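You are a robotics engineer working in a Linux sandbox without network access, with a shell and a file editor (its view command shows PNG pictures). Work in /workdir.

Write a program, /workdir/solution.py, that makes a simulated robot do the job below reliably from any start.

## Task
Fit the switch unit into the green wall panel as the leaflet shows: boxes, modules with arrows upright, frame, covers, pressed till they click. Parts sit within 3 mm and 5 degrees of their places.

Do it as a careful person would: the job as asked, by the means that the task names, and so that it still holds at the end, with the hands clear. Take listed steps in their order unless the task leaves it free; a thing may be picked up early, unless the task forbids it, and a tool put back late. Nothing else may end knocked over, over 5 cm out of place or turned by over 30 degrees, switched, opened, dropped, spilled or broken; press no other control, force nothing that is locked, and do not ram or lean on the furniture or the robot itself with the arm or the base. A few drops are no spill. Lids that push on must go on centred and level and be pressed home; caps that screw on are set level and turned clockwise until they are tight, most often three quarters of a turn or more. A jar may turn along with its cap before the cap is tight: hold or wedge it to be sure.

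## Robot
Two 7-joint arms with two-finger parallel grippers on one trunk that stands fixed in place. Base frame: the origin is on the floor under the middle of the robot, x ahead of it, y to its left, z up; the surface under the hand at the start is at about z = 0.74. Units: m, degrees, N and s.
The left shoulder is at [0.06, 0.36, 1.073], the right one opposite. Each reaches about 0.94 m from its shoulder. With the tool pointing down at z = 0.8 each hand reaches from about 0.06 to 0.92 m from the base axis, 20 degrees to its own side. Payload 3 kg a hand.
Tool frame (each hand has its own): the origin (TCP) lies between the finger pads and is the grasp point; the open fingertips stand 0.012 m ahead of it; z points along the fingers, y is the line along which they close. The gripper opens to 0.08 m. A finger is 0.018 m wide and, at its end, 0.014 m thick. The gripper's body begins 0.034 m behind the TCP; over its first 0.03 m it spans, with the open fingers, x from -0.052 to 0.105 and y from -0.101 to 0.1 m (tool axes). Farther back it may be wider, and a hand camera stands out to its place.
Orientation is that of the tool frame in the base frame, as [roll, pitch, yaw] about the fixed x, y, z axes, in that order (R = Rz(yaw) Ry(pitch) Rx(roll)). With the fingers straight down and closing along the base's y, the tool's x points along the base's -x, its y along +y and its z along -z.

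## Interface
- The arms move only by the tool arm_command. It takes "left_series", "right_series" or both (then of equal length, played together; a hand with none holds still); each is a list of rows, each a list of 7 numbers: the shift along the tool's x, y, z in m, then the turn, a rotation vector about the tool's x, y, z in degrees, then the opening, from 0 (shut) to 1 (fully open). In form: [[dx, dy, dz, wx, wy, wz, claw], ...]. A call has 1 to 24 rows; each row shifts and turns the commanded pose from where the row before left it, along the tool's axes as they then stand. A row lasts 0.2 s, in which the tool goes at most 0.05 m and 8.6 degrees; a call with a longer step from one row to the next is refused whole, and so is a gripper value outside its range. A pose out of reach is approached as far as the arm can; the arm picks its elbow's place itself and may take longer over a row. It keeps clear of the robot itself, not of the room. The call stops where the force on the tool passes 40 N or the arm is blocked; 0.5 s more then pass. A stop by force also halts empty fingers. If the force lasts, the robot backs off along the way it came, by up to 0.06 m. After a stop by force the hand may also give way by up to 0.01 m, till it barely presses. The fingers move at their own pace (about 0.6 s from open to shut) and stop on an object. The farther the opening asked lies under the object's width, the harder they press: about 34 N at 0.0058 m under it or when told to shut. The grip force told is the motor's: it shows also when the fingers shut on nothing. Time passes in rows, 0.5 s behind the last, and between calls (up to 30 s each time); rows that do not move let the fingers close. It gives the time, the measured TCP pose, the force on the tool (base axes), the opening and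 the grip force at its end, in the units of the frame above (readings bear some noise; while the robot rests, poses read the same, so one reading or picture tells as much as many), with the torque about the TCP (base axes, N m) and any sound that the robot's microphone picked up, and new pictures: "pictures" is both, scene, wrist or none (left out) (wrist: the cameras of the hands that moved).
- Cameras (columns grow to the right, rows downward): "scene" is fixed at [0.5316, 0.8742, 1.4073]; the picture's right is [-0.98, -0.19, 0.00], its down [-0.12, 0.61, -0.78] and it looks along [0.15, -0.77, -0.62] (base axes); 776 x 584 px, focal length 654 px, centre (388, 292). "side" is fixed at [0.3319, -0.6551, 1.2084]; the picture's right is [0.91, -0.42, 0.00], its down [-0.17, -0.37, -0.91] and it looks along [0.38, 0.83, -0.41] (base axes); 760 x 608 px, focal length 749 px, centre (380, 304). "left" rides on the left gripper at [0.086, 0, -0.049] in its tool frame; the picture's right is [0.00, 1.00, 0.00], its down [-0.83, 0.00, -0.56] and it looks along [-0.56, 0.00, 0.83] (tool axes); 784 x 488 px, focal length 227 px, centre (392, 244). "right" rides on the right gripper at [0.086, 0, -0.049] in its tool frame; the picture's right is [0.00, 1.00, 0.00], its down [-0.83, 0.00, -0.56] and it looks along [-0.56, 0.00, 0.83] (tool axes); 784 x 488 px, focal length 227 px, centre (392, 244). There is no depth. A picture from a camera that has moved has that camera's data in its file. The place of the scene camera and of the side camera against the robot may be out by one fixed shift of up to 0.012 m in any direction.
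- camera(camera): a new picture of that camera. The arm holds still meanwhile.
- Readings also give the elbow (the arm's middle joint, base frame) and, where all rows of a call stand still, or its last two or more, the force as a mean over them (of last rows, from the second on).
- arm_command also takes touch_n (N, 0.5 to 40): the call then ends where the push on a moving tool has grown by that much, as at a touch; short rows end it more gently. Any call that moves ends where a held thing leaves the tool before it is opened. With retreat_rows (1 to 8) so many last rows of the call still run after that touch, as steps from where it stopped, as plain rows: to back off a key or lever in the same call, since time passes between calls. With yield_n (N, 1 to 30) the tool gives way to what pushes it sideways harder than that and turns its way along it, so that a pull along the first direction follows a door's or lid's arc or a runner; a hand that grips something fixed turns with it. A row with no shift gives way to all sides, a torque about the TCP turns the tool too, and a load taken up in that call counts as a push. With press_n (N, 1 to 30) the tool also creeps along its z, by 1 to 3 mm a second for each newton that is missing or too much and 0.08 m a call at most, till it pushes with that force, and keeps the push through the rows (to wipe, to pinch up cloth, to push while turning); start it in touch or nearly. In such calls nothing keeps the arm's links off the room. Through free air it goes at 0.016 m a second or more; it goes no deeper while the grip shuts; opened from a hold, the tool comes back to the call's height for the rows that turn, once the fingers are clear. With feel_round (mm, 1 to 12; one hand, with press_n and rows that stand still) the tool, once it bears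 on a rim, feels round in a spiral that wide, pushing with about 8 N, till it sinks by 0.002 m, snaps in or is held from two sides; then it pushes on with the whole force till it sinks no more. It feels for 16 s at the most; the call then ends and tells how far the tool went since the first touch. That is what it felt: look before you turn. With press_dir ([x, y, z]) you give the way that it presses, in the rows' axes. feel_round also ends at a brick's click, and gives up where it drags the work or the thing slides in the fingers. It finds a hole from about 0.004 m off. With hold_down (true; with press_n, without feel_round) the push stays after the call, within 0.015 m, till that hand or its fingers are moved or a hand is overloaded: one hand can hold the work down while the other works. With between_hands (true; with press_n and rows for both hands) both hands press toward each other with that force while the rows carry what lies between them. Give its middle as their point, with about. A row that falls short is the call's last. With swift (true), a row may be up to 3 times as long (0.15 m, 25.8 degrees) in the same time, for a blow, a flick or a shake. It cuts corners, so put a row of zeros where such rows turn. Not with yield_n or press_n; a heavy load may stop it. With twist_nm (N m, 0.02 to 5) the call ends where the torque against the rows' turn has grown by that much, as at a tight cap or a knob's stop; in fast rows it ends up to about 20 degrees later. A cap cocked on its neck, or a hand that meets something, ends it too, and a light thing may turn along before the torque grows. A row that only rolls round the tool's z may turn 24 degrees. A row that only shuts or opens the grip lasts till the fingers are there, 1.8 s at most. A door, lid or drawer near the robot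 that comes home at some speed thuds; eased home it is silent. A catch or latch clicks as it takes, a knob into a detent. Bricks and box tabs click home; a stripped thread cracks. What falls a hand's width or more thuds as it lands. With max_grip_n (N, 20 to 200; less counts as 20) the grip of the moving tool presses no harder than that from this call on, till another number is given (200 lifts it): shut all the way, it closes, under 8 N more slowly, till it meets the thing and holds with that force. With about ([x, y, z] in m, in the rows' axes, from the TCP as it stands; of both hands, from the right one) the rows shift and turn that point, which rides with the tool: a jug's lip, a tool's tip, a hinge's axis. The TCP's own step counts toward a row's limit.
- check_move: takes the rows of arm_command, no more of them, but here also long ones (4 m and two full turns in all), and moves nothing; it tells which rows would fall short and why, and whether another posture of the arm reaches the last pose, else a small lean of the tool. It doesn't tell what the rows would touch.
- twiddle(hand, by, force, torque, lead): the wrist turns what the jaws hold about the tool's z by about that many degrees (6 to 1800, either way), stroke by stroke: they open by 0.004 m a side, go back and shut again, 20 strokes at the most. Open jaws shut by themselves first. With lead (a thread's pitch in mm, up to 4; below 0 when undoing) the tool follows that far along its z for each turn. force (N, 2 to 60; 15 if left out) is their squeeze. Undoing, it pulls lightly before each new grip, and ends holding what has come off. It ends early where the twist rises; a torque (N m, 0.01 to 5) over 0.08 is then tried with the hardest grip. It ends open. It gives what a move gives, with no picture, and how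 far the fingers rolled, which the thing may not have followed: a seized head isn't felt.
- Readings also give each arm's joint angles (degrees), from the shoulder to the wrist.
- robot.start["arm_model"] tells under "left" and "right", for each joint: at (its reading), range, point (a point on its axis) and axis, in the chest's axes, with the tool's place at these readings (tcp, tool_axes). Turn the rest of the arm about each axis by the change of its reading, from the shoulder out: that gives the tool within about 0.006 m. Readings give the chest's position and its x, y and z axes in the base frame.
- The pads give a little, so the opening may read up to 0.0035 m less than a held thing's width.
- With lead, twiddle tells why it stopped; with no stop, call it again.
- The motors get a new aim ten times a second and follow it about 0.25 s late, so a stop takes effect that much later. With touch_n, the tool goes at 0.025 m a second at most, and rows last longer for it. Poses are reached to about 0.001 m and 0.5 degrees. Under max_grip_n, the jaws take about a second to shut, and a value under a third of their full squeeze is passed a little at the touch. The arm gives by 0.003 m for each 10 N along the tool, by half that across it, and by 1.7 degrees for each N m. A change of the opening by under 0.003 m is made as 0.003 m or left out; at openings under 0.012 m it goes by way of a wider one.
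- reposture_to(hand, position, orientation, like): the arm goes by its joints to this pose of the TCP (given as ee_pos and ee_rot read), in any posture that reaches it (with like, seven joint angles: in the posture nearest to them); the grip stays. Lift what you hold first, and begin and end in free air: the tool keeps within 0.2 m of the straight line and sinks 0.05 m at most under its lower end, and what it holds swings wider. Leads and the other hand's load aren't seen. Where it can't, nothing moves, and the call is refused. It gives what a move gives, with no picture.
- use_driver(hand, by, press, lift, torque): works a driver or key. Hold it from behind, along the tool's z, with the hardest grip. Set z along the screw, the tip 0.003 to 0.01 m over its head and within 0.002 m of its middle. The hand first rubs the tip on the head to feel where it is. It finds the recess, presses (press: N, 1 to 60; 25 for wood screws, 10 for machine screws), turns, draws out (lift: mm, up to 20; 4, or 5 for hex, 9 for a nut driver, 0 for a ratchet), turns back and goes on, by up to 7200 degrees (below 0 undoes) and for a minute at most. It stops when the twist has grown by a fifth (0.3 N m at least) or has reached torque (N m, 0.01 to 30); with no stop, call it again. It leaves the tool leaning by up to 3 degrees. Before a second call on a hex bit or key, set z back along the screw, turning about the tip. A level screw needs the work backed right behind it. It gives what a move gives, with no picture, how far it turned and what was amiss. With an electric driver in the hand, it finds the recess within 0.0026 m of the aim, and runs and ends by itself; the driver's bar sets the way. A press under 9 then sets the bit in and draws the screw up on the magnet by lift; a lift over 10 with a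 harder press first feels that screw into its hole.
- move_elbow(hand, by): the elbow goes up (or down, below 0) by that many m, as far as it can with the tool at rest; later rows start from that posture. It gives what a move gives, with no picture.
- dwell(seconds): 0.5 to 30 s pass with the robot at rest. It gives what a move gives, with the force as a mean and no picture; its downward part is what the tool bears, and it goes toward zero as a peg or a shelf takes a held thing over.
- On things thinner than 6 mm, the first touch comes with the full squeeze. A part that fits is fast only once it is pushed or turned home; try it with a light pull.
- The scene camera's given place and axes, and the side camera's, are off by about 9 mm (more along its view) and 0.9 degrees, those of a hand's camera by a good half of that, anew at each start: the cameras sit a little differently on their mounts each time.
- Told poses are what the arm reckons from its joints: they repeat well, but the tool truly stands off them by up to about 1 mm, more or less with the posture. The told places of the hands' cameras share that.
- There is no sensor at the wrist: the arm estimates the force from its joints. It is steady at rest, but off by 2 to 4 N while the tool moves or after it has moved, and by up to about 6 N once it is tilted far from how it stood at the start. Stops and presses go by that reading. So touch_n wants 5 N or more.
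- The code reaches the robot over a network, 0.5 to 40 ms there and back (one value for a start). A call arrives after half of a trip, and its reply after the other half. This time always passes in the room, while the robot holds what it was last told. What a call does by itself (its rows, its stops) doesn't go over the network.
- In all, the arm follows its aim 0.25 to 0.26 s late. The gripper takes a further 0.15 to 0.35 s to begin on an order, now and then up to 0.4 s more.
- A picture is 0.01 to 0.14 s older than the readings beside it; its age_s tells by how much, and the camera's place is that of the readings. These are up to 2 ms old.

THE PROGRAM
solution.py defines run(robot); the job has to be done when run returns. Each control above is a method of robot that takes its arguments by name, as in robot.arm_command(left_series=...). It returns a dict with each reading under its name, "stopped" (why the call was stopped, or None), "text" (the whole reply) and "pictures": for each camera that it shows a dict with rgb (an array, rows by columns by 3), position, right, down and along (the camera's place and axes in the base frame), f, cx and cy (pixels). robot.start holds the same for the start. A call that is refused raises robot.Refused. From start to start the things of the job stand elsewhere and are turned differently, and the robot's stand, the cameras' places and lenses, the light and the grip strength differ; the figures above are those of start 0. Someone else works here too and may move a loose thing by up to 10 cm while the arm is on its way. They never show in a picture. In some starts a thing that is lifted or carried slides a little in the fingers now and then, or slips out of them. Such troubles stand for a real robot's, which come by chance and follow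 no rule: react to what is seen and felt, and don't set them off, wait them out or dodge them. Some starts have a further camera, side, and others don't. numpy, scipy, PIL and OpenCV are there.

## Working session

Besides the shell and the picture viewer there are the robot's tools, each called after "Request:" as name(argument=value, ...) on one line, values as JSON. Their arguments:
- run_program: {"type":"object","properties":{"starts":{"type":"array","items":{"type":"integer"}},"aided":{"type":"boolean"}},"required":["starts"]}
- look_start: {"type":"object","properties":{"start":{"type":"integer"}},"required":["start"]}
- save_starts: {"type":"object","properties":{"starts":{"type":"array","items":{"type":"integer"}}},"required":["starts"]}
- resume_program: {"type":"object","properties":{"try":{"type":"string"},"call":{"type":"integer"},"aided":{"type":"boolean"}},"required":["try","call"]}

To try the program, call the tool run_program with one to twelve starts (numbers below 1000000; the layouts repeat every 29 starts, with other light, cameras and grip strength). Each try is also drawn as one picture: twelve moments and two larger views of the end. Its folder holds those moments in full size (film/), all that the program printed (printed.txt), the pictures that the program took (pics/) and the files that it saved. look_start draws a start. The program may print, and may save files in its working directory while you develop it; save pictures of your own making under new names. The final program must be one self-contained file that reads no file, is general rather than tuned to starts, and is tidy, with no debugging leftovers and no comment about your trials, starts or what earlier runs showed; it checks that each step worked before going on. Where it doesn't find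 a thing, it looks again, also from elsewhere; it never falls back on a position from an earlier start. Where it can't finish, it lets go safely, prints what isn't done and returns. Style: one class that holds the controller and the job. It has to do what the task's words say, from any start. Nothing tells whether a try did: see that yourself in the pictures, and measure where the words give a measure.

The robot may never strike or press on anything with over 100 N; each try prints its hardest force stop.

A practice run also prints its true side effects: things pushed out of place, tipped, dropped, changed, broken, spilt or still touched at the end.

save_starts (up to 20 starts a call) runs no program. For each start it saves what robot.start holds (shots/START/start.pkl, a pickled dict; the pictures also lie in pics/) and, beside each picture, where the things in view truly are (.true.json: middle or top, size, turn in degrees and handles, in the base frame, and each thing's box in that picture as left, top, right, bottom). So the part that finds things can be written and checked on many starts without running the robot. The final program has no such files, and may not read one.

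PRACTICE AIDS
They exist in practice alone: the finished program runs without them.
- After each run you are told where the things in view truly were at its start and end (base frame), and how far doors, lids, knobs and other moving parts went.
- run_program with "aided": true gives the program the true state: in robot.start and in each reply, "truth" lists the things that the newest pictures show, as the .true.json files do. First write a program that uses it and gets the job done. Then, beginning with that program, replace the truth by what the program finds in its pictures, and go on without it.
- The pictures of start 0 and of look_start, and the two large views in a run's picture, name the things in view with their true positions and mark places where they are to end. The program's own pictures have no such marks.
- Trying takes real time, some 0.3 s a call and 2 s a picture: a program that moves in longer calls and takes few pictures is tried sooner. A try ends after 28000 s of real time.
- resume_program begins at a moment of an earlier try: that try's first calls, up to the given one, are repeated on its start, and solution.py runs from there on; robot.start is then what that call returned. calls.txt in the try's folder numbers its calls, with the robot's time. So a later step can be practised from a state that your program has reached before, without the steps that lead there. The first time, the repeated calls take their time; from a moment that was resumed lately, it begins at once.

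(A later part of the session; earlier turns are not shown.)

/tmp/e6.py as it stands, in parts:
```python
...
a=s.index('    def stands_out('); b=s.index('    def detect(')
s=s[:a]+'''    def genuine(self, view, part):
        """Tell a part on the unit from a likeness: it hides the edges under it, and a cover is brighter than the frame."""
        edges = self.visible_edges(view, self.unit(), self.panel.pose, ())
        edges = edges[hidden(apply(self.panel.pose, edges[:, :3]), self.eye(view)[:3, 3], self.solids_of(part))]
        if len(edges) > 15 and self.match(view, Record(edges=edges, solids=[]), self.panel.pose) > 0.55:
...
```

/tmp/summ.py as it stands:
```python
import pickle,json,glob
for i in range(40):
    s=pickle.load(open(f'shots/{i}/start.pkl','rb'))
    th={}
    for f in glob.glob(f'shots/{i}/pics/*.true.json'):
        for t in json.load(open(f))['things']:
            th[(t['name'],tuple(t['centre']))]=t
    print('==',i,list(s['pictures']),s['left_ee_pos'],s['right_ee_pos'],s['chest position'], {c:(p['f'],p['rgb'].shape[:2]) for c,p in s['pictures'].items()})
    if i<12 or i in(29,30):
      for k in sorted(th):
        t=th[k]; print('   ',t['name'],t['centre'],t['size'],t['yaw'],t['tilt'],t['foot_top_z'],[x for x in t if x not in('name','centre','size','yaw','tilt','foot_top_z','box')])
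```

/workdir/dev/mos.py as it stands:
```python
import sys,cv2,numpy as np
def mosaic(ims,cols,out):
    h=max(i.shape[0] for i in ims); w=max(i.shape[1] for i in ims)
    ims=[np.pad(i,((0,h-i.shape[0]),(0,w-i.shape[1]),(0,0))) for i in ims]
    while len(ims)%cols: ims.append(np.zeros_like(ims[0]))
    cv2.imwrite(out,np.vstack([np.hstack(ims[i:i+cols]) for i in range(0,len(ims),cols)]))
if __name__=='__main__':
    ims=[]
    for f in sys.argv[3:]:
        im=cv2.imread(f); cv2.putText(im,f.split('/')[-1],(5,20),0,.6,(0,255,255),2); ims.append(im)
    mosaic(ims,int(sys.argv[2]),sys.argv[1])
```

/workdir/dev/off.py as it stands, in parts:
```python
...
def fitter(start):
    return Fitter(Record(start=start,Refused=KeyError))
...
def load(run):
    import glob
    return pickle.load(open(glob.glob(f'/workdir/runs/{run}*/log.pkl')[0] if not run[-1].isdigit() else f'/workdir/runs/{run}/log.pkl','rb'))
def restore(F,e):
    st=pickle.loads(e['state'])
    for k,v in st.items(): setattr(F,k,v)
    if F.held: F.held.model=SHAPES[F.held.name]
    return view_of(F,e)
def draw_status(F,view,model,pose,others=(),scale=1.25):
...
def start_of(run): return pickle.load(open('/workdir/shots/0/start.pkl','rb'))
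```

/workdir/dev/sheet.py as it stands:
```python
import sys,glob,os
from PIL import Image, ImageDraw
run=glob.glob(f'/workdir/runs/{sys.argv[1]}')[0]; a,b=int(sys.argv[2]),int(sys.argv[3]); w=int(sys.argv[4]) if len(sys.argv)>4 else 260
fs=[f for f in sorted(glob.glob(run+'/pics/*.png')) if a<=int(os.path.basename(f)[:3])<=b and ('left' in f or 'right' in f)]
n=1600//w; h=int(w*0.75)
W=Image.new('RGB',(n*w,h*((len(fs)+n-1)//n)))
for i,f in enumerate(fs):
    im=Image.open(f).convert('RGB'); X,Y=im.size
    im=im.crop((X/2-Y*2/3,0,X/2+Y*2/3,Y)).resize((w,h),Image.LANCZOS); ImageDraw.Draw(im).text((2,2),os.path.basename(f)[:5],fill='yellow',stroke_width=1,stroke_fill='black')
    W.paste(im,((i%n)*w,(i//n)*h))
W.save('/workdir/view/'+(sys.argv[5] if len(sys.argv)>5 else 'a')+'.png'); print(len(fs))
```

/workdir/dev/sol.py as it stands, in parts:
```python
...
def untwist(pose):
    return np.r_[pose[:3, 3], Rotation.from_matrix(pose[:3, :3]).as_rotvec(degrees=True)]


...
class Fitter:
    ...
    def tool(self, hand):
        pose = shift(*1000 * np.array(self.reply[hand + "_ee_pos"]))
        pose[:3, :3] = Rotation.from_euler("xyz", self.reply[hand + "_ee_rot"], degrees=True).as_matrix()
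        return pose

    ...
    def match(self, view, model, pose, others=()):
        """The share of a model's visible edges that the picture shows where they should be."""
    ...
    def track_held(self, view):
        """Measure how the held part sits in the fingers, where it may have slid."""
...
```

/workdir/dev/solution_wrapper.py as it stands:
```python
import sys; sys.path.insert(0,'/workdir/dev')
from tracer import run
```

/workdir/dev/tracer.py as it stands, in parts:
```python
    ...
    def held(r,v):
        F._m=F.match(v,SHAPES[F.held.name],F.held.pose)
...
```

View /workdir/view/a.png

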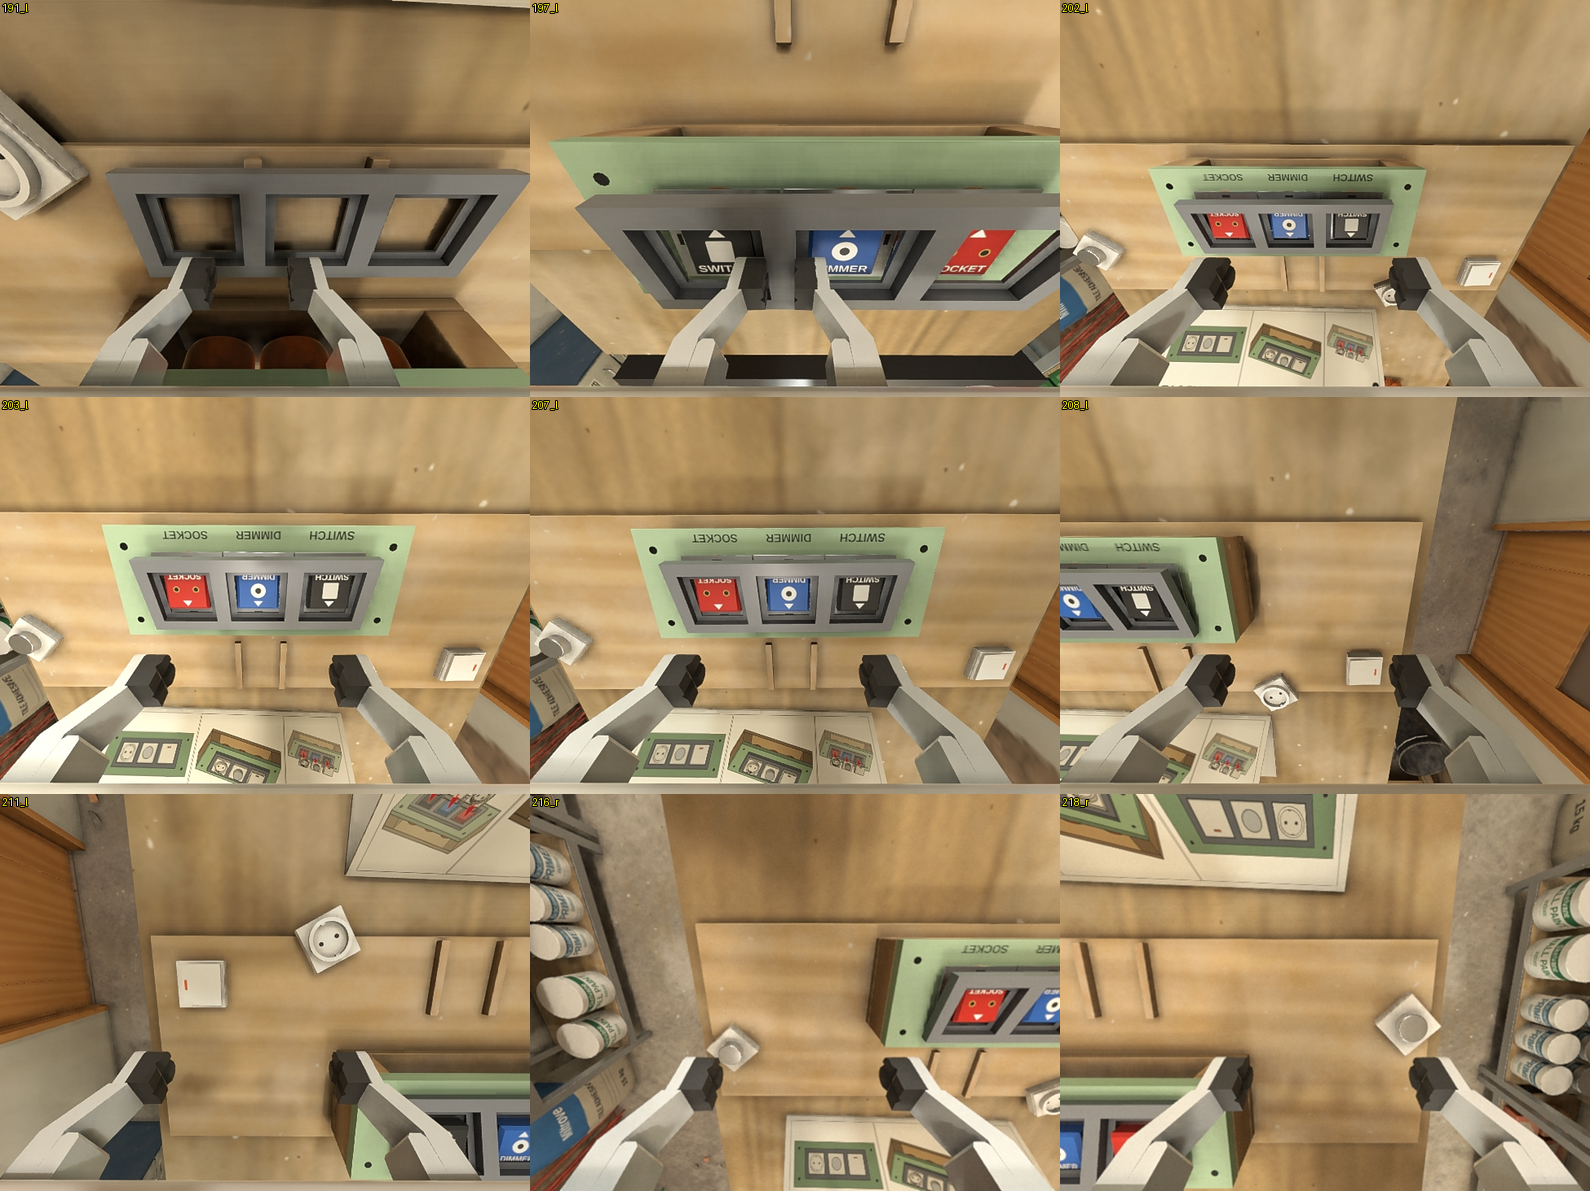

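```bash
cd /workdir && cp solution.py dev/final_v2.py && rm -rf src_bak5 && cp -r src src_bak5 && cp dev/solution_wrapper.py solution.py && cat dev/ed.py dev/build.py dev/summ.py
```

```text
def sub(f,a,b):
    f='/workdir/src/'+f
    import glob; f=glob.glob(f+'*')[0]
    s=open(f).read(); assert s.count(a)==1,(f,s.count(a),a); open(f,'w').write(s.replace(a,b))
import glob,sys
src=''.join(open(f).read() for f in sorted(glob.glob('/workdir/src/[0-9]*.py')))
open('/workdir/dev/sol.py','w').write(src)
import sys,re,glob
for pat in sys.argv[1:]:
  for f in sorted(glob.glob(f'/workdir/runs/{pat}/trace.txt')):
    print('==',f.split('/')[-2]); cur=None; rows=[]
    for l in open(f):
        m=re.search(r'PLAN (\w+(?: (?:module|cover))?) \S+ (\w+) .*lean (\d+) cost (\d+).*?(spot)?$',l.strip())
        if m: cur=[f'{m[1][:6]+m[1][-7:][:2].strip() if " " in m[1] else m[1]} {m[2][0]}{m[3]}{"S" if m[5] else ""}']; rows.append(cur); continue
        if cur is None: continue
        if 'confirm False' in l: cur.append('cf!')
        elif ' held m' in l:
            v=re.findall(r'm(\d\.\d+)',l)
            if min(map(float,v))<0.5: cur.append('m%s/%s'%tuple(v))
            else: cur.append('h')
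        elif 'feel miss' in l: cur.append('f'+l.split('feel miss ')[1].split()[0])
        elif 'push' in l: cur.append('P'+l.split('push ')[1].split()[0])
        elif ' seat ' in l:
            v=re.findall(r'-?\d+\.\d+',l.split('seat ')[1]); cur.append('s(%s)'%(' '.join('%.1f'%float(x) for x in v[:3]) if v else None))
        elif not l.startswith(('[','  ')): cur.append('<<'+l.strip()[:60]+'>>')
        elif 'pop' in l or 'thud' in l or 'passed' in l: cur.append('!'+l.strip()[-50:])
    for r in rows:
        s=' '.join(r)
        if '-a' in sys.argv or 'cover' in r[0] or r[0][6:7]=='c' or '<<' in s or '!' in s or 'm0' in s or s.count(' h')>5: print('  ',s[:330])
```

Request:
run_program(starts=[4037,4038], aided=true)

```text
start 4037: the program ran to its end; ended at 478 s after 287 calls; force stops 0; side effects: none; picture: runs/045_start4037/film.png
truly, at the start (base frame, m): grey triple frame middle [0.8, 0.15, 0.764], turned -90.0 degrees; orange cavity box middle [0.834, 0.417, 0.775], turned 93.0 degrees; orange cavity box middle [0.621, 0.4, 0.775], turned 29.0 degrees; orange cavity box middle [0.73, 0.367, 0.775], turned -90.0 degrees; black switch module middle [0.527, -0.121, 0.76], turned 50.0 degrees; rocker cover middle [0.73, 0.465, 0.761], turned -90.0 degrees; blue dimmer module middle [0.767, -0.01, 0.772], turned 180.0 degrees; knob cover middle [0.637, -0.183, 0.764], turned -147.0 degrees; red socket module middle [0.532, 0.216, 0.76], turned 72.0 degrees; socket cover middle [0.863, 0.312, 0.758], turned 170.0 degrees; green wall panel middle [0.65, 0.15, 0.784], turned -90.0 degrees; switch kit board middle [0.71, 0.15, 0.75], turned -90.0 degrees
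truly, at the end (base frame, m): grey triple frame middle [0.651, 0.15, 0.824], turned -90.0 degrees; orange cavity box middle [0.651, 0.222, 0.794], turned 65.0 degrees; orange cavity box middle [0.651, 0.08, 0.794], turned -4.0 degrees; orange cavity box middle [0.651, 0.151, 0.794], turned -115.0 degrees; black switch module middle [0.651, 0.222, 0.811], turned -89.0 degrees; rocker cover middle [0.651, 0.222, 0.83], turned -91.0 degrees; blue dimmer module middle [0.651, 0.151, 0.811], turned -90.0 degrees; knob cover middle [0.651, 0.151, 0.834], turned -90.0 degrees; red socket module middle [0.651, 0.08, 0.811], turned -90.0 degrees; socket cover middle [0.651, 0.08, 0.831], turned 90.0 degrees

start 4038: the program ran to its end; ended at 523 s after 343 calls; force stops 0; side effects: none; picture: runs/045_start4038/film.png
truly, at the start (base frame, m): grey triple frame middle [0.8, 0.05, 0.764], turned -90.0 degrees; orange cavity box middle [0.625, 0.267, 0.775], turned -90.0 degrees; orange cavity box middle [0.625, 0.37, 0.775], turned -90.0 degrees; orange cavity box middle [0.73, 0.267, 0.775], turned -90.0 degrees; black switch module middle [0.541, -0.289, 0.76], turned -5.0 degrees; rocker cover middle [0.793, 0.368, 0.761], turned -180.0 degrees; blue dimmer module middle [0.769, -0.179, 0.772], turned 128.0 degrees; knob cover middle [0.749, -0.297, 0.764], turned 44.0 degrees; red socket module middle [0.527, -0.083, 0.76], turned 118.0 degrees; socket cover middle [0.844, 0.222, 0.761], turned 119.0 degrees; green wall panel middle [0.65, 0.05, 0.784], turned -90.0 degrees; switch kit board middle [0.71, 0.05, 0.75], turned -90.0 degrees
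truly, at the end (base frame, m): grey triple frame middle [0.652, 0.048, 0.824], turned -89.0 degrees; orange cavity box middle [0.651, 0.119, 0.794], turned -95.0 degrees; orange cavity box middle [0.652, 0.048, 0.794], turned -119.0 degrees; orange cavity box middle [0.652, -0.023, 0.794], turned -117.0 degrees; black switch module middle [0.651, 0.119, 0.811], turned -90.0 degrees; rocker cover middle [0.651, 0.119, 0.83], turned -89.0 degrees; blue dimmer module middle [0.652, 0.048, 0.811], turned -90.0 degrees; knob cover middle [0.652, 0.048, 0.834], turned 91.0 degrees; red socket module middle [0.652, -0.023, 0.811], turned -90.0 degrees; socket cover middle [0.652, -0.023, 0.831], turned 90.0 degrees
```

```bash
cd /workdir && cp dev/final_v2.py solution.py && cat runs/045_start4037/printed.txt runs/045_start4038/printed.txt; grep -n "PLAN socket module" -A22 runs/045_start4037/trace.txt | cut -c1-220; grep -n "PLAN frame" -A22 runs/045_start4038/trace.txt | cut -c1-220; cat runs/044_start4037/printed.txt; wc -l runs/044_start4037/calls.txt
```

```text
71:[133 271s] PLAN socket module -71.0 left (180, 0) lean 20 cost 38 gape 62 
72-[136 278s]  confirm True socket module 1.02 532.77 215.77 768.46 yaw 162.2 tilt 0.2
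73-[138 281s]    feel miss 0.5 -0.03 -0.13 0.48 F [-1.5  1.2 -0.4]
74-[140 284s]  fetched op 41.099999999999994
75-[142 290s]    held m0.84 in tool 5.11 -0.11 15.02 | on panel -1.03 -71.67 44.02 0.41 -0.14 0.09 | panel m0.79 650.73 150.85 817.12 -0.24 -0.22 0.19
76-[143 292s]    held m0.85 in tool 5.18 -0.08 14.99 | on panel -0.37 -70.65 32.72 0.34 -0.26 0.13 | panel m0.77 650.79 151.09 817.22 -0.17 -0.14 0.16
77-[146 295s]    feel miss 0.5 0.39 0.33 -0.08 F [-1.4 -1.6 -1.5]
78-[147 296s]    held m0.83 in tool 5.33 -0.17 14.88 | on panel 0.54 -70.79 7.34 -0.38 -0.25 -0.43 | panel m0.77 650.87 151.22 817.21 -0.04 -0.10 0.08
79-      call 152 t 300.3 | stopped in row 2 (left hand): the force on the tool changed by as much as was asked; the commanded pose now li []
80-[152 300s]    feel miss 2.5 -0.24 -0.48 2.44 F [-1.7  1.  -2.3]
81-      call 156 t 303.3 |  ['heard: snap']
82-[156 303s]    push 1 F [-6.   0.4 17.1] z 834.8
83-[159 307s]   seat socket module ('-0.21 -0.77 0.14 1.08 -0.05 -0.91', 0.68)
84-[159 307s] PLAN frame 0.0 left (180, 35.5) lean 0 cost 0 gape 36 
85-[161 310s]  confirm True frame 1.08 800.21 149.86 769.68 yaw -0.0 tilt 0.1
86-[163 313s]    feel miss 0.6 0.16 -0.46 -0.27 F [-1.5  1.1 -0.9]
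87-[165 315s]  fetched op 25.8
88-[166 318s]    held m0.89 in tool -0.36 35.38 -2.60 | on panel 0.39 0.96 40.65 -0.11 0.18 -0.21 | panel m0.79 651.30 151.03 816.91 -0.17 -0.09 0.19
89-[167 319s]    held m0.89 in tool -0.35 35.36 -2.61 | on panel -0.27 -0.85 35.36 -0.05 0.18 -0.26 | panel m0.75 651.05 151.25 816.91 -0.24 -0.08 0.26
90-[172 323s]    feel miss 1.0 -0.31 -0.73 0.62 F [-0.9  2.3 -0.8]
91-[174 326s]   seat frame ('-0.03 0.19 -0.07 0.14 -0.05 -0.26', 0.87)
92-[174 326s] PLAN socket cover -71.0 left (270, 0) lean 25 cost 64 gape 70 spot
93-[177 335s]  confirm True socket cover 0.86 864.39 311.84 761.38 yaw 80.9 tilt 16.2
85:[157 306s] PLAN frame 0.0 left (180, 35.5) lean 5 cost 9 gape 36 
86-[161 319s]  confirm True frame 1.12 799.63 49.99 768.53 yaw -0.6 tilt 0.0
87-[163 322s]    feel miss 0.2 0.22 -0.08 -0.05 F [1.3 0.  2.2]
88-[165 324s]  fetched op 25.6
89-[166 326s]    held m0.92 in tool -0.18 35.58 -2.34 | on panel -0.32 1.76 41.11 -0.20 0.18 0.18 | panel m0.77 650.81 48.37 816.04 0.02 -0.00 -0.15
90-[167 327s]    held m0.89 in tool -0.18 35.58 -2.34 | on panel 0.48 -0.08 35.18 -0.10 -0.53 0.20 | panel m0.76 650.79 48.41 816.11 0.03 -0.00 -0.17
91-[172 331s]    feel miss 0.6 0.47 -0.39 -0.18 F [1.1 0.3 0.5]
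92-[174 334s]   seat frame ('0.21 1.28 -0.12 -0.14 0.02 -0.38', 0.92)
93-[174 334s] PLAN socket cover -71.0 left (180, 0) lean 5 cost 12 gape 70 
94-[176 338s]  confirm True socket cover 1.05 844.04 221.87 764.34 yaw 28.4 tilt 0.2
95-[178 341s]    feel miss 0.5 -0.14 -0.19 -0.48 F [0.9 0.5 1. ]
96-[180 344s]  fetched op 54.4
97-[181 347s]    held m0.84 in tool -0.19 0.11 5.10 | on panel -0.98 -70.56 44.84 0.29 0.20 0.11 | panel m0.81 651.78 48.89 815.92 0.05 -0.05 -0.17
98-[182 348s]    held m0.86 in tool -0.23 0.11 5.12 | on panel -0.50 -70.38 32.05 -0.05 -0.08 -0.42 | panel m0.82 652.07 49.02 815.72 -0.02 -0.14 -0.20
99-[187 352s]    feel miss 1.0 -0.34 0.33 0.85 F [ 1.7 -1.6  0.3]
100-[188 353s]    held m0.85 in tool -0.25 0.12 5.13 | on panel -0.26 -70.07 27.47 -0.07 -0.06 -0.40 | panel m0.82 651.69 49.22 816.09 -0.01 -0.14 -0.20
101-[191 356s]    feel miss 0.7 0.46 -0.50 0.03 F [ 1.4 -2.2  1.2]
102-[193 358s]   seat socket cover ('-0.11 -0.65 1.07 0.03 0.65 0.28', 0.88)
103-      call 196 t 363.5 | stopped in row 4 (left hand): the force on the tool changed by as much as was asked; the commanded pose now li []
104-[196 364s]    feel miss 7.5 0.45 0.56 7.51 F [2.4 0.2 0.9]
105-      call 200 t 366.4 |  ['heard: snap']
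106-[200 366s]    push 1 F [-1.7  4.4 17.8] z 846.4
107-[201 368s]   seat socket cover ('-0.21 -0.22 0.05 0.01 0.52 0.01', 0.88)
Not confirmed: the socket module is in its seat, but it did not click or lie flat.
386 runs/044_start4037/calls.txt
```

```bash
cd /workdir && ls runs/044_start4037/pics | grep png | tr '\n' ' '; python3 dev/sheet.py 044_start4037 158 225 400 b; ls runs/044_start4037/pics | tail -5; cat runs/044_start4037/pics/$(ls runs/044_start4037/pics | grep json | tail -1)
```

```text
000_left.png 000_right.png 000_scene.png 000_side.png 001_right.png 003_right.png 005_right.png 006_right.png 007_right.png 009_right.png 010_right.png 014_right.png 015_left.png 020_left.png 021_left.png 023_left.png 024_left.png 026_left.png 027_left.png 031_left.png 032_left.png 039_left.png 040_left.png 048_left.png 057_left.png 059_left.png 065_left.png 067_left.png 072_left.png 081_left.png 084_left.png 085_left.png 091_left.png 092_left.png 096_left.png 105_left.png 107_left.png 113_left.png 114_left.png 121_left.png 127_left.png 134_left.png 147_left.png 149_left.png 154_left.png 156_left.png 162_left.png 173_left.png 176_left.png 183_left.png 184_left.png 190_left.png 207_left.png 216_left.png 225_left.png 233_left.png 235_left.png 241_left.png 242_left.png 246_left.png 250_left.png 258_left.png 260_left.png 266_left.png 267_left.png 272_left.png 277_left.png 282_left.png 290_left.png 298_left.png 300_left.png 306_left.png 307_left.png 313_left.png 320_left.png 330_left.png 333_right.png 338_right.png 339_right.png 346_right.png 352_right.png 358_right.png 365_right.png 376_right.png 390_right.png 408_right.png 423_right.png 9
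390_right.png
408_right.json
408_right.png
423_right.json
423_right.png
{"position": [0.6487, 0.0644, 0.9509], "right": [-0.9998, 0.0226, 0.0009], "down": [0.0192, 0.8259, 0.5635], "along": [0.0119, 0.5634, -0.8261], "f": 227.2, "cx": 392.0, "cy": 244.0, "age_s": 0.017}
```

View /workdir/view/b.png

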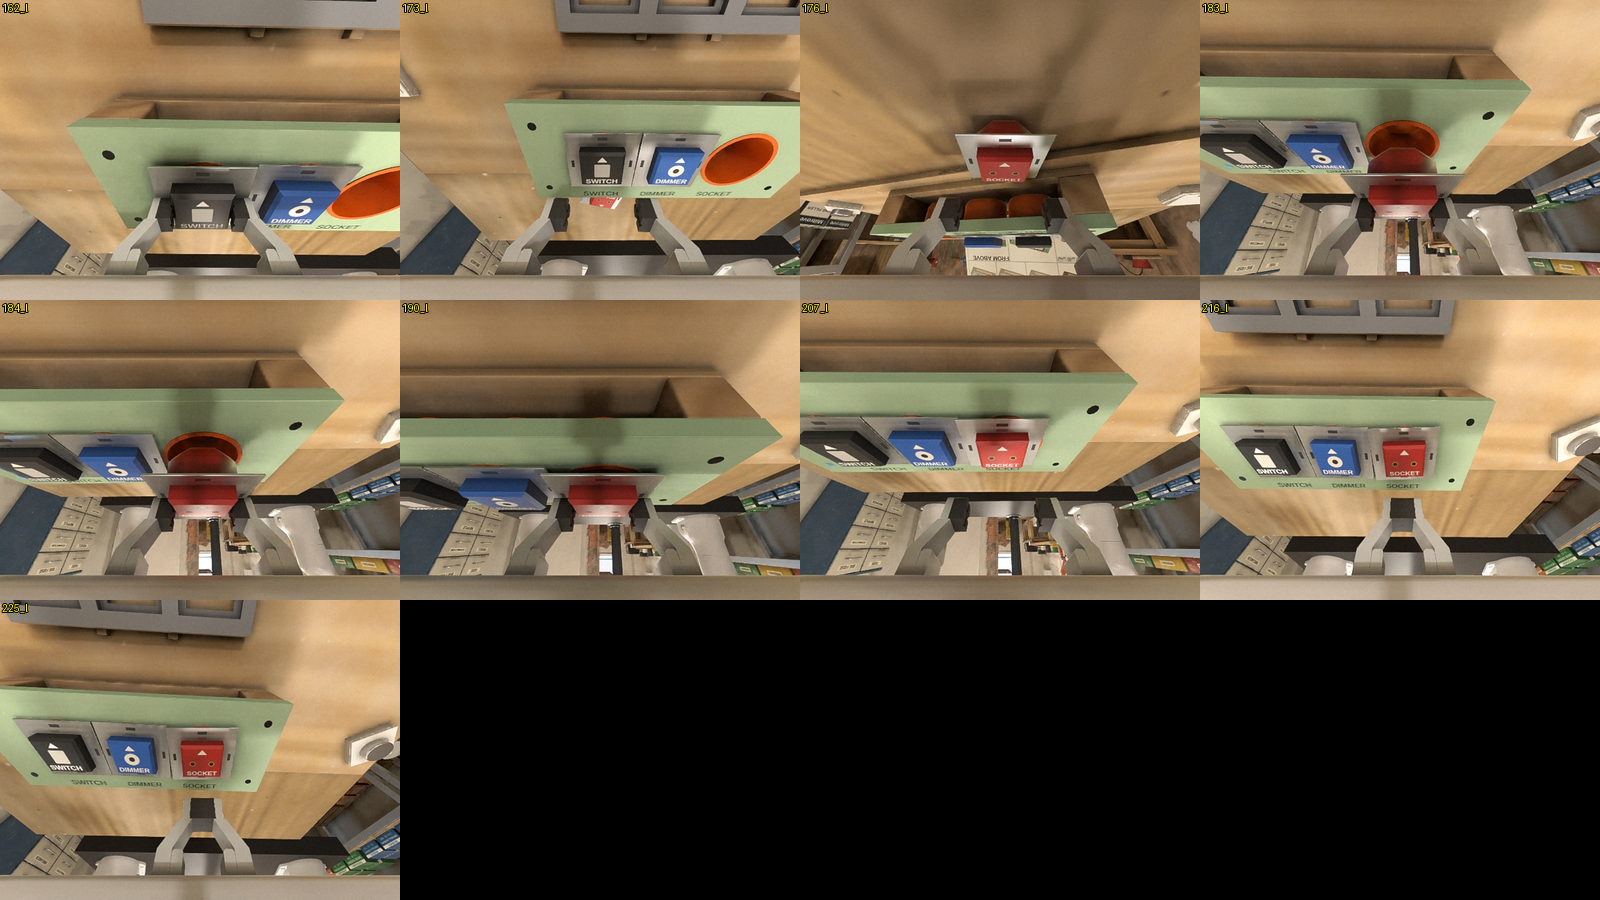

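```bash
cd /workdir && sed -n 138,200p runs/044_start4037/calls.txt | awk '{printf "%s:%s ", $1,$2} END{print ""}'; sed -n 295,386p runs/044_start4037/calls.txt | awk '{printf "%s:%s ", $1,$2} END{print ""}'; python3 dev/summ.py '045_*' -a
```

```text
138:282.3 139:283.0 140:284.3 141:285.0 142:285.8 143:286.5 144:287.3 145:288.0 146:289.2 147:290.7 148:292.3 149:297.7 150:298.7 151:299.8 152:301.1 153:303.0 154:303.9 155:309.4 156:310.3 157:311.8 158:312.7 159:313.5 160:314.2 161:315.1 162:316.9 163:317.8 164:318.7 165:319.8 166:320.6 167:321.3 168:322.1 169:322.8 170:323.6 171:324.3 172:325.1 173:325.8 174:326.6 175:327.3 176:328.1 177:329.0 178:330.2 179:331.7 180:333.7 181:335.3 182:336.6 183:337.3 184:338.1 185:338.8 186:339.6 187:340.3 188:341.9 189:343.5 190:344.7 191:345.4 192:346.2 193:346.9 194:347.7 195:348.4 196:350.0 197:351.6 198:352.8 199:353.6 200:354.3 
295:478.1 296:481.6 297:482.8 298:486.2 299:487.5 300:489.3 301:491.2 302:492.1 303:495.6 304:497.3 305:498.3 306:499.1 307:499.8 308:500.6 309:501.5 310:502.5 311:503.4 312:504.2 313:504.9 314:505.7 315:506.7 316:507.9 317:508.8 318:509.6 319:510.4 320:511.2 321:512.1 322:513.1 323:514.0 324:514.8 325:515.6 326:516.3 327:517.3 328:518.8 329:520.4 330:522.5 331:523.6 332:524.8 333:525.6 334:526.3 335:527.1 336:527.9 337:528.7 338:529.4 339:531.0 340:533.5 341:534.9 342:535.7 343:536.4 344:537.2 345:537.9 346:538.7 347:539.4 348:540.2 349:541.0 350:541.7 351:542.5 352:543.2 353:545.0 354:548.2 355:549.4 356:550.1 357:550.9 358:551.6 359:552.4 360:553.1 361:553.9 362:554.6 363:555.4 364:556.1 365:556.9 366:557.6 367:558.4 368:559.1 369:559.9 370:561.6 371:564.0 372:565.1 373:565.9 374:566.7 375:567.4 376:568.2 377:568.9 378:569.7 379:570.4 380:571.2 381:571.9 382:572.7 383:573.4 384:574.2 385:575.9 386:580.2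 
== 045_start4037
   box l0 f0.6 h h f0.2 s(-0.4 -0.3 1.4) f13.5 P1 s(-0.0 -0.2 -0.1)
   box l0 f1.3 h h f0.6 s(0.4 0.2 1.2) f13.2 P1 s(0.1 -0.0 0.1)
   box l0 f0.4 h h f0.9 s(-0.3 -0.1 1.0) f13.4 P1 s(-0.3 -0.3 -0.3)
   dimmerm l5 f0.7 h h f0.7 h f2.0 P1 s(-0.1 -0.9 -0.5)
   switchm l0 f0.5 h h f0.7 h f2.4 P1 s(-0.7 -0.2 -0.2)
   socketm l20 f0.5 h h f0.5 h f2.5 P1 s(-0.2 -0.8 0.1)
   frame l0 f0.6 h h f1.0 s(-0.0 0.2 -0.1)
   sockett l25S f0.9 f10.9
   sockett l0 f0.6 h h f0.7 h f0.6 s(0.2 -0.6 1.4) f6.6 P1 s(0.3 -0.4 0.3)
   rockerr l0 f0.5 h h f1.2 h f0.5 s(-0.6 0.3 1.5) f12.5 P1 s(-0.5 -0.1 0.2)
   knob cb r0 f1.0 h h f1.0 h f3.4 h f0.5 h h f0.9 s(0.1 0.2 1.4) f13.2 P1 s(0.3 0.0 0.4)
== 045_start4038
   box l0 f0.9 h h f0.9 s(0.1 0.3 1.3) f13.9 P1 s(0.1 -0.0 0.1)
   box l0 f0.7 h h f0.2 s(-0.2 -0.3 1.4) f14.1 P1 s(0.0 -0.1 0.1)
   box l0 f0.3 h h f0.7 s(-0.2 -0.4 1.2) f13.7 P1 s(0.0 -0.3 0.1)
   dimmerm r5 f0.6 h h f0.5 h f2.1 P1 s(-0.0 0.4 -0.4)
   switchm r0 f1.1 h h f0.8 h f1.8 P1 s(-0.1 1.0 -0.2)
   socketm r0 f0.4 h h f0.3 h f1.6 P1 s(-0.7 -0.0 -0.4)
   frame l5 f0.2 h h f0.6 s(0.2 1.3 -0.1)
   sockett l5 f0.5 h h f1.0 h f0.7 s(-0.1 -0.7 1.1) f7.5 P1 s(-0.2 -0.2 0.1)
   rockerr l0 f0.7 h h h h f1.0 h f3.8 h h f2.8 h f3.3 h f3.3 h f0.9 h h f3.5 h h f1.2 h h f5.3 h f0.4 h f4.0 s(0.5 0.1 2.0) f13.7 P0 s(0.7 0.2 2.2) f13.8 P0 s(0.5 0.3 2.2) f13.7 P0 s(1.0 0.4 -0.9)
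   knob cb r0 f0.9 h h f0.4 h f2.4 s(0.1 0.4 1.4) f13.4 P1 s(0.2 -0.2 0.4)
```

```bash
cd /workdir && grep -n "PLAN rocker" -A75 runs/045_start4038/trace.txt | cut -d- -f2- | cut -c1-200
```

```text
108:[201 368s] PLAN rocker cover 71.0 left (0, 0) lean 0 cost 3 gape 70 
[203 373s]  confirm True rocker cover 0.98 792.98 368.08 763.59 yaw -90.2 tilt 0.5
[205 376s]    feel miss 0.7 -0.37 -0.52 -0.19 F [2.2 0.  1. ]
[207 379s]  fetched op 54.199999999999996
[208 382s]    held m0.72 in tool 0.04 0.10 4.27 | on panel 0.62 71.22 44.01 -0.59 -0.80 -0.12 | panel m0.76 650.42 49.08 816.04 0.14 0.15 -0.18
[209 384s]    held m0.74 in tool 0.43 0.42 3.31 | on panel 1.12 72.11 33.80 1.18 -2.13 0.47 | panel m0.74 650.31 48.94 816.13 0.14 0.24 -0.19
[210 385s]    held m0.76 in tool 0.55 0.46 2.73 | on panel 0.31 71.74 33.35 0.49 -1.60 0.36 | panel m0.75 650.68 48.97 816.17 0.14 0.14 -0.12
[211 386s]    held m0.76 in tool 0.59 0.49 2.68 | on panel -0.47 72.41 32.31 0.96 -0.40 0.19 | panel m0.77 650.73 49.14 816.27 0.15 0.13 -0.15
[216 390s]    feel miss 1.0 0.86 -0.18 -0.47 F [ 0.8 -0.9  1.8]
[217 391s]    held m0.70 in tool 0.51 0.48 2.80 | on panel 1.38 72.15 26.62 0.36 0.19 -0.32 | panel m0.75 650.49 48.94 816.18 0.12 0.19 -0.17
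      call 222 t 395.4 | stopped in row 1 (left hand): the force on the tool changed by as much as was asked; the commanded pose now li []
[222 395s]    feel miss 3.8 0.75 0.58 3.65 F [ 1.1 -2.2  0.7]
[223 396s]    held m0.77 in tool 0.86 0.72 2.18 | on panel -0.35 71.61 34.82 0.40 -1.20 0.47 | panel m0.78 650.77 48.89 816.11 0.19 0.30 -0.08
[224 398s]    held m0.72 in tool 1.32 1.07 1.56 | on panel 0.23 72.99 33.33 0.31 -0.76 -0.09 | panel m0.77 650.63 48.78 816.29 0.15 0.28 -0.14
[226 400s]    feel miss 2.8 0.38 0.19 2.76 F [0.9 0.5 5.1]
[227 400s]    held m0.69 in tool 1.28 1.08 1.52 | on panel 0.33 71.49 33.93 -0.00 0.02 0.04 | panel m0.77 650.65 48.86 816.20 0.12 0.23 -0.07
      call 232 t 404.9 | stopped in row 2 (left hand): the force on the tool changed by as much as was asked; the commanded pose now li []
[232 405s]    feel miss 3.3 0.84 0.15 3.14 F [ 2.5 -0.6  0.4]
[233 406s]    held m0.70 in tool 1.22 1.08 1.58 | on panel 0.03 71.82 33.91 0.22 -0.29 -0.18 | panel m0.77 650.54 48.86 816.19 0.16 0.28 -0.19
      call 235 t 408.0 | stopped in row 2 (left hand): the force on the tool changed by as much as was asked; the commanded pose now li []
[235 408s]    feel miss 3.3 0.25 0.35 3.23 F [ 1.4 -0.6  1.5]
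[236 409s]    held m0.68 in tool 1.34 1.18 1.46 | on panel -0.47 71.56 34.19 -0.04 -0.11 -0.39 | panel m0.78 650.59 48.93 816.26 0.15 0.24 -0.09
[241 413s]    feel miss 0.9 0.39 0.68 0.41 F [1.7 0.9 2.2]
[242 414s]    held m0.76 in tool 0.48 0.38 2.96 | on panel 1.79 72.36 25.96 -0.65 2.33 -1.52 | panel m0.75 650.51 48.85 816.22 0.10 0.25 -0.13
[243 415s]    held m0.71 in tool 0.85 0.63 2.48 | on panel 0.17 73.21 26.23 -0.25 -0.15 -0.46 | panel m0.74 650.60 48.82 816.16 0.14 0.20 -0.01
      call 247 t 418.4 | stopped in row 1 (left hand): the force on the tool changed by as much as was asked; the commanded pose now li []
[247 418s]    feel miss 3.5 0.41 -0.06 3.43 F [ 0.9 -0.5  1.7]
[248 420s]    held m0.75 in tool 0.95 0.76 2.09 | on panel 1.12 72.56 34.66 0.47 -1.46 0.24 | panel m0.79 650.50 49.06 816.41 0.16 0.27 -0.03
[249 421s]    held m0.71 in tool 1.81 0.24 1.11 | on panel -0.44 70.92 33.54 -0.33 -0.33 -1.01 | panel m0.80 650.35 48.67 816.25 0.15 0.24 -0.04
      call 252 t 423.7 | stopped in row 2 (left hand): the force on the tool changed by as much as was asked; the commanded pose now li []
[252 424s]    feel miss 1.2 0.18 0.66 0.98 F [ 1.  -0.1  2. ]
[253 425s]    held m0.70 in tool 0.14 0.28 3.52 | on panel 2.17 71.66 25.48 -0.80 2.15 -1.29 | panel m0.76 650.33 48.84 816.35 0.08 0.23 -0.05
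[254 426s]    held m0.68 in tool 0.57 0.50 2.92 | on panel -0.05 71.08 27.67 0.00 -0.30 -0.15 | panel m0.76 650.47 48.73 816.31 0.12 0.17 -0.10
      call 259 t 430.2 | stopped in row 2 (left hand): the force on the tool changed by as much as was asked; the commanded pose now li []
[259 430s]    feel miss 5.3 -0.27 -0.52 5.30 F [0.1 0.8 1.3]
[260 431s]    held m0.73 in tool 0.84 0.79 2.39 | on panel 0.99 71.85 34.70 0.33 -0.41 0.11 | panel m0.79 650.48 49.13 816.13 0.19 0.25 -0.04
[265 435s]    feel miss 0.4 -0.18 0.16 -0.38 F [1.6 0.2 0.9]
[266 436s]    held m0.69 in tool 0.81 0.71 2.47 | on panel 0.69 72.11 26.75 0.02 0.15 -0.47 | panel m0.75 650.39 48.94 815.95 0.16 0.22 -0.08
      call 271 t 440.1 | stopped in row 1 (left hand): the force on the tool changed by as much as was asked; the commanded pose now li []
[271 440s]    feel miss 4.0 -0.22 -0.02 4.02 F [ 1.5 -0.3  0.3]
[273 443s]   seat rocker cover ('0.52 0.15 2.03 0.43 4.50 -1.41', 0.78)
      call 276 t 447.0 | stopped in row 3 (left hand): the force on the tool changed by as much as was asked; the commanded pose now li []
[276 447s]    feel miss 13.7 -0.35 0.21 13.65 F [ 1.6 -1.   2.3]
[286 454s]    push 0 F [-4.9  3.  33.7] z 852.4
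[287 456s]   seat rocker cover ('0.71 0.19 2.19 -1.48 4.36 -1.40', 0.79)
      call 289 t 458.9 | stopped in row 4 (left hand): the force on the tool changed by as much as was asked; the commanded pose now li []
[289 459s]    feel miss 13.8 0.87 0.17 13.75 F [ 1.4 -0.6  1.2]
[299 466s]    push 0 F [-4.   3.2 35.8] z 852.2
[300 468s]   seat rocker cover ('0.46 0.30 2.24 -0.38 4.98 -0.69', 0.79)
      call 302 t 470.7 | stopped in row 4 (left hand): the force on the tool changed by as much as was asked; the commanded pose now li []
[302 471s]    feel miss 13.7 0.77 0.60 13.69 F [ 2.2 -0.3  2. ]
[313 479s]    push 0 F [-4.3  2.9 36.1] z 852.7
      call 314 t 480.3 |  ['heard: snap']
[314 480s]   seat rocker cover ('1.02 0.42 -0.90 -0.02 -0.06 -0.10', 0.76)
[314 480s] PLAN knob cover 0.0 right (0, 0) lean 0 cost 3 gape 70 
[317 489s]  confirm True knob cover 0.92 749.02 -296.99 764.47 yaw 43.5 tilt 1.2
[319 491s]    feel miss 0.9 -0.30 0.55 -0.67 F [0.2 1.  0. ]
[321 494s]  fetched op 54.199999999999996
[322 498s]    held m0.83 in tool -0.36 -0.15 10.23 | on panel -1.33 1.50 38.35 -0.06 0.76 90.15 | panel m0.83 651.58 48.26 816.12 0.02 0.26 0.40
[323 499s]    held m0.85 in tool -0.39 -0.22 10.31 | on panel -0.11 -0.78 32.47 -0.20 0.30 90.49 | panel m0.85 651.65 48.17 816.33 -0.04 0.18 0.35
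[326 502s]    feel miss 0.4 -0.40 0.02 0.10 F [ 0.3 -1.  -0.6]
[327 502s]    held m0.85 in tool -0.23 -0.31 10.17 | on panel -0.53 0.22 27.18 -0.51 -0.27 89.77 | panel m0.83 651.63 47.88 816.26 -0.01 0.17 0.39
      call 332 t 506.9 | stopped in row 3 (right hand): the force on the tool changed by as much as was asked; the commanded pose now l []
[332 507s]    feel miss 2.4 0.35 0.25 2.40 F [ 0.2 -0.7  1.2]
[334 510s]   seat knob cover ('0.15 0.37 1.37 0.23 0.33 0.00', 0.75)
      call 337 t 514.0 | stopped in row 3 (right hand): the force on the tool changed by as much as was asked; the commanded pose now l []
[337 514s]    feel miss 13.4 0.59 -0.57 13.33 F [ 0.4 -0.4  0.7]
      call 341 t 516.9 |  ['heard: snap']
[341 517s]    push 1 F [-3.1 -5.2 17.1] z 857.6
[342 518s]   seat knob cover ('0.22 -0.20 0.43 0.32 0.02 -0.11', 0.8)
```

```bash
cd /workdir && cat dev/off.py dev/show.py | head -80
```

```text
import sys,pickle,json,time; sys.path.insert(0,'/workdir/dev')
import build
import numpy as np, cv2
from sol import *
np.set_printoptions(precision=2,suppress=True,linewidth=170)
NAMES={'grey triple frame':'frame','orange cavity box':'box','black switch module':'switch module','blue dimmer module':'dimmer module','red socket module':'socket module','green wall panel':'panel'}
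def fitter(start):
    return Fitter(Record(start=start,Refused=KeyError))
def view_of(F,e):
    F.reply=e['read']; return F.keep_view(e['hand'],e['pic'])
def truths(T):
    out=[]
    for t in T or []:
        n=NAMES.get(t['name'],t['name'])
        out.append(Record(name=n,c=1000*np.array(t['centre']),yaw=wrap(t.get('yaw',0)+90),tilt=t.get('tilt',0),z=1000*np.array(t.get('foot_top_z',[0,0]))))
    return out
def middle(p):
    m=SHAPES[p.name]; return apply(p.pose,np.array([[0,0,(m.low+m.high)/2]]))[0]
def draw(F,view,parts,scale=2,crop=None):
    im=(np.exp(view.image)-40).clip(0,255).astype(np.uint8)[...,::-1]
    im=cv2.resize(im,None,fx=scale,fy=scale,interpolation=cv2.INTER_CUBIC)
    for p in parts:
        e=F.visible_edges(view,SHAPES[p.name],p.pose,[s for q in parts if q is not p for s in F.solids_of(q)])
        if len(e):
            for u in F.project(view,apply(p.pose,e[:,:3]))[0]:
                cv2.circle(im,tuple(np.round(((u+.5)*scale-.5)*8).astype(int).tolist()),8,(255,0,255),-1,cv2.LINE_AA,3)
    if crop: im=im[crop[1]*scale:crop[3]*scale,crop[0]*scale:crop[2]*scale]
    return im
def load(run):
    import glob
    return pickle.load(open(glob.glob(f'/workdir/runs/{run}*/log.pkl')[0] if not run[-1].isdigit() else f'/workdir/runs/{run}/log.pkl','rb'))
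def restore(F,e):
    st=pickle.loads(e['state'])
    for k,v in st.items(): setattr(F,k,v)
    if F.held: F.held.model=SHAPES[F.held.name]
    return view_of(F,e)
def draw_status(F,view,model,pose,others=(),scale=1.25):
    im=(np.exp(view.image)-40).clip(0,255).astype(np.uint8)[...,::-1]
    im=cv2.resize(im,None,fx=scale,fy=scale,interpolation=cv2.INTER_CUBIC)
    e=F.visible_edges(view,model,pose,others)
    _,way,w=F.trace(view,e,pose,2)
    for u,a,b in zip(F.project(view,apply(pose,e[:,:3]))[0],way,w):
        c=(0,0,255) if b<0.5 else (0,255,0) if abs(a)<0.7 else (255,0,0)
        cv2.circle(im,tuple(np.round(((u+.5)*scale-.5)*8).astype(int).tolist()),12,c,-1,cv2.LINE_AA,3)
    return im
def start_of(run): return pickle.load(open('/workdir/shots/0/start.pkl','rb'))
import sys; sys.path.insert(0,'/workdir/dev')
from mos import *
import pickle,glob
run=sys.argv[1]; L=pickle.load(open(glob.glob(f'runs/{run}*')[0]+'/log.pkl','rb'))
print([(i,l['tag']) for i,l in enumerate(L)])
ims=[]
for i in sys.argv[3:]:
    im=L[int(i)]['pic']['rgb'][...,::-1].copy()
    if im.shape[1]==784: im=im[100:460,150:634].copy()
    cv2.putText(im,f"{i} {L[int(i)]['tag']}",(5,20),0,.6,(0,255,255),2); ims.append(im)
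mosaic(ims,int(sys.argv[2]),'view/a.png')
```

```bash
cd /workdir && cat > dev/t26.py <<'E'
from off import *
L=load('045_start4038'); F=fitter(start_of(0))
ims=[]
for c in (208,211,217,236):
    e=[e for e in L if e['call']==c][0]; v=restore(F,e); F.hand=e['hand']; F.reply=e['read']
    m=F.held.model
    if c==208: g0=F.held.grasp.copy(); print(untwist(inv(g0)))
    F.track_held(v)
    print(c,untwist(inv(g0)@F.held.grasp),untwist(inv(F.held.grasp))[:3],F.match(v,m,F.held.pose), 'nominal',F.match(v,m,v.tool@inv(g0)), [t for t in (e['truth'] or []) if 'rocker' in t['name']][0]['centre'], F.held.pose[:3,3])
    if c in (208,236):
      for pose in (F.held.pose, v.tool@inv(g0)):
        im=draw_status(F,v,m,pose,scale=4); ims.append(im[250*4:420*4,295*4:490*4])
cv2.imwrite('/workdir/view/a.png',np.vstack([np.hstack(ims[:2]),np.hstack(ims[2:])]))
E
cd dev && python3 t26.py
```

```text
[   0.     0.     4.5   -0.  -180.    -0. ]
208 [-0.07 -0.12  0.23 -0.24  0.45  0.2 ] [0.04 0.1  4.27] 0.7193319839059453 nominal 0.6893925286210869 [0.651, 0.12, 0.858] [651.37 120.19 860.23]
211 [-0.78 -0.42  1.86  2.13  4.57  2.03] [0.59 0.49 2.68] 0.7621473006521267 nominal 0.7320767151294868 [0.65, 0.12, 0.845] [650.53 121.47 848.76]
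217 [-0.71 -0.39  1.73  2.18  4.43  2.06] [0.51 0.48 2.8 ] 0.7036978380249996 nominal 0.7275058577694412 [0.652, 0.12, 0.839] [652.17 121.02 842.94]
236 [-1.43 -1.18  3.13  3.11  6.36  3.24] [1.34 1.18 1.46] 0.6830949477449105 nominal 0.7828574553048184 [0.65, 0.119, 0.845] [650.38 120.4  850.63]
```

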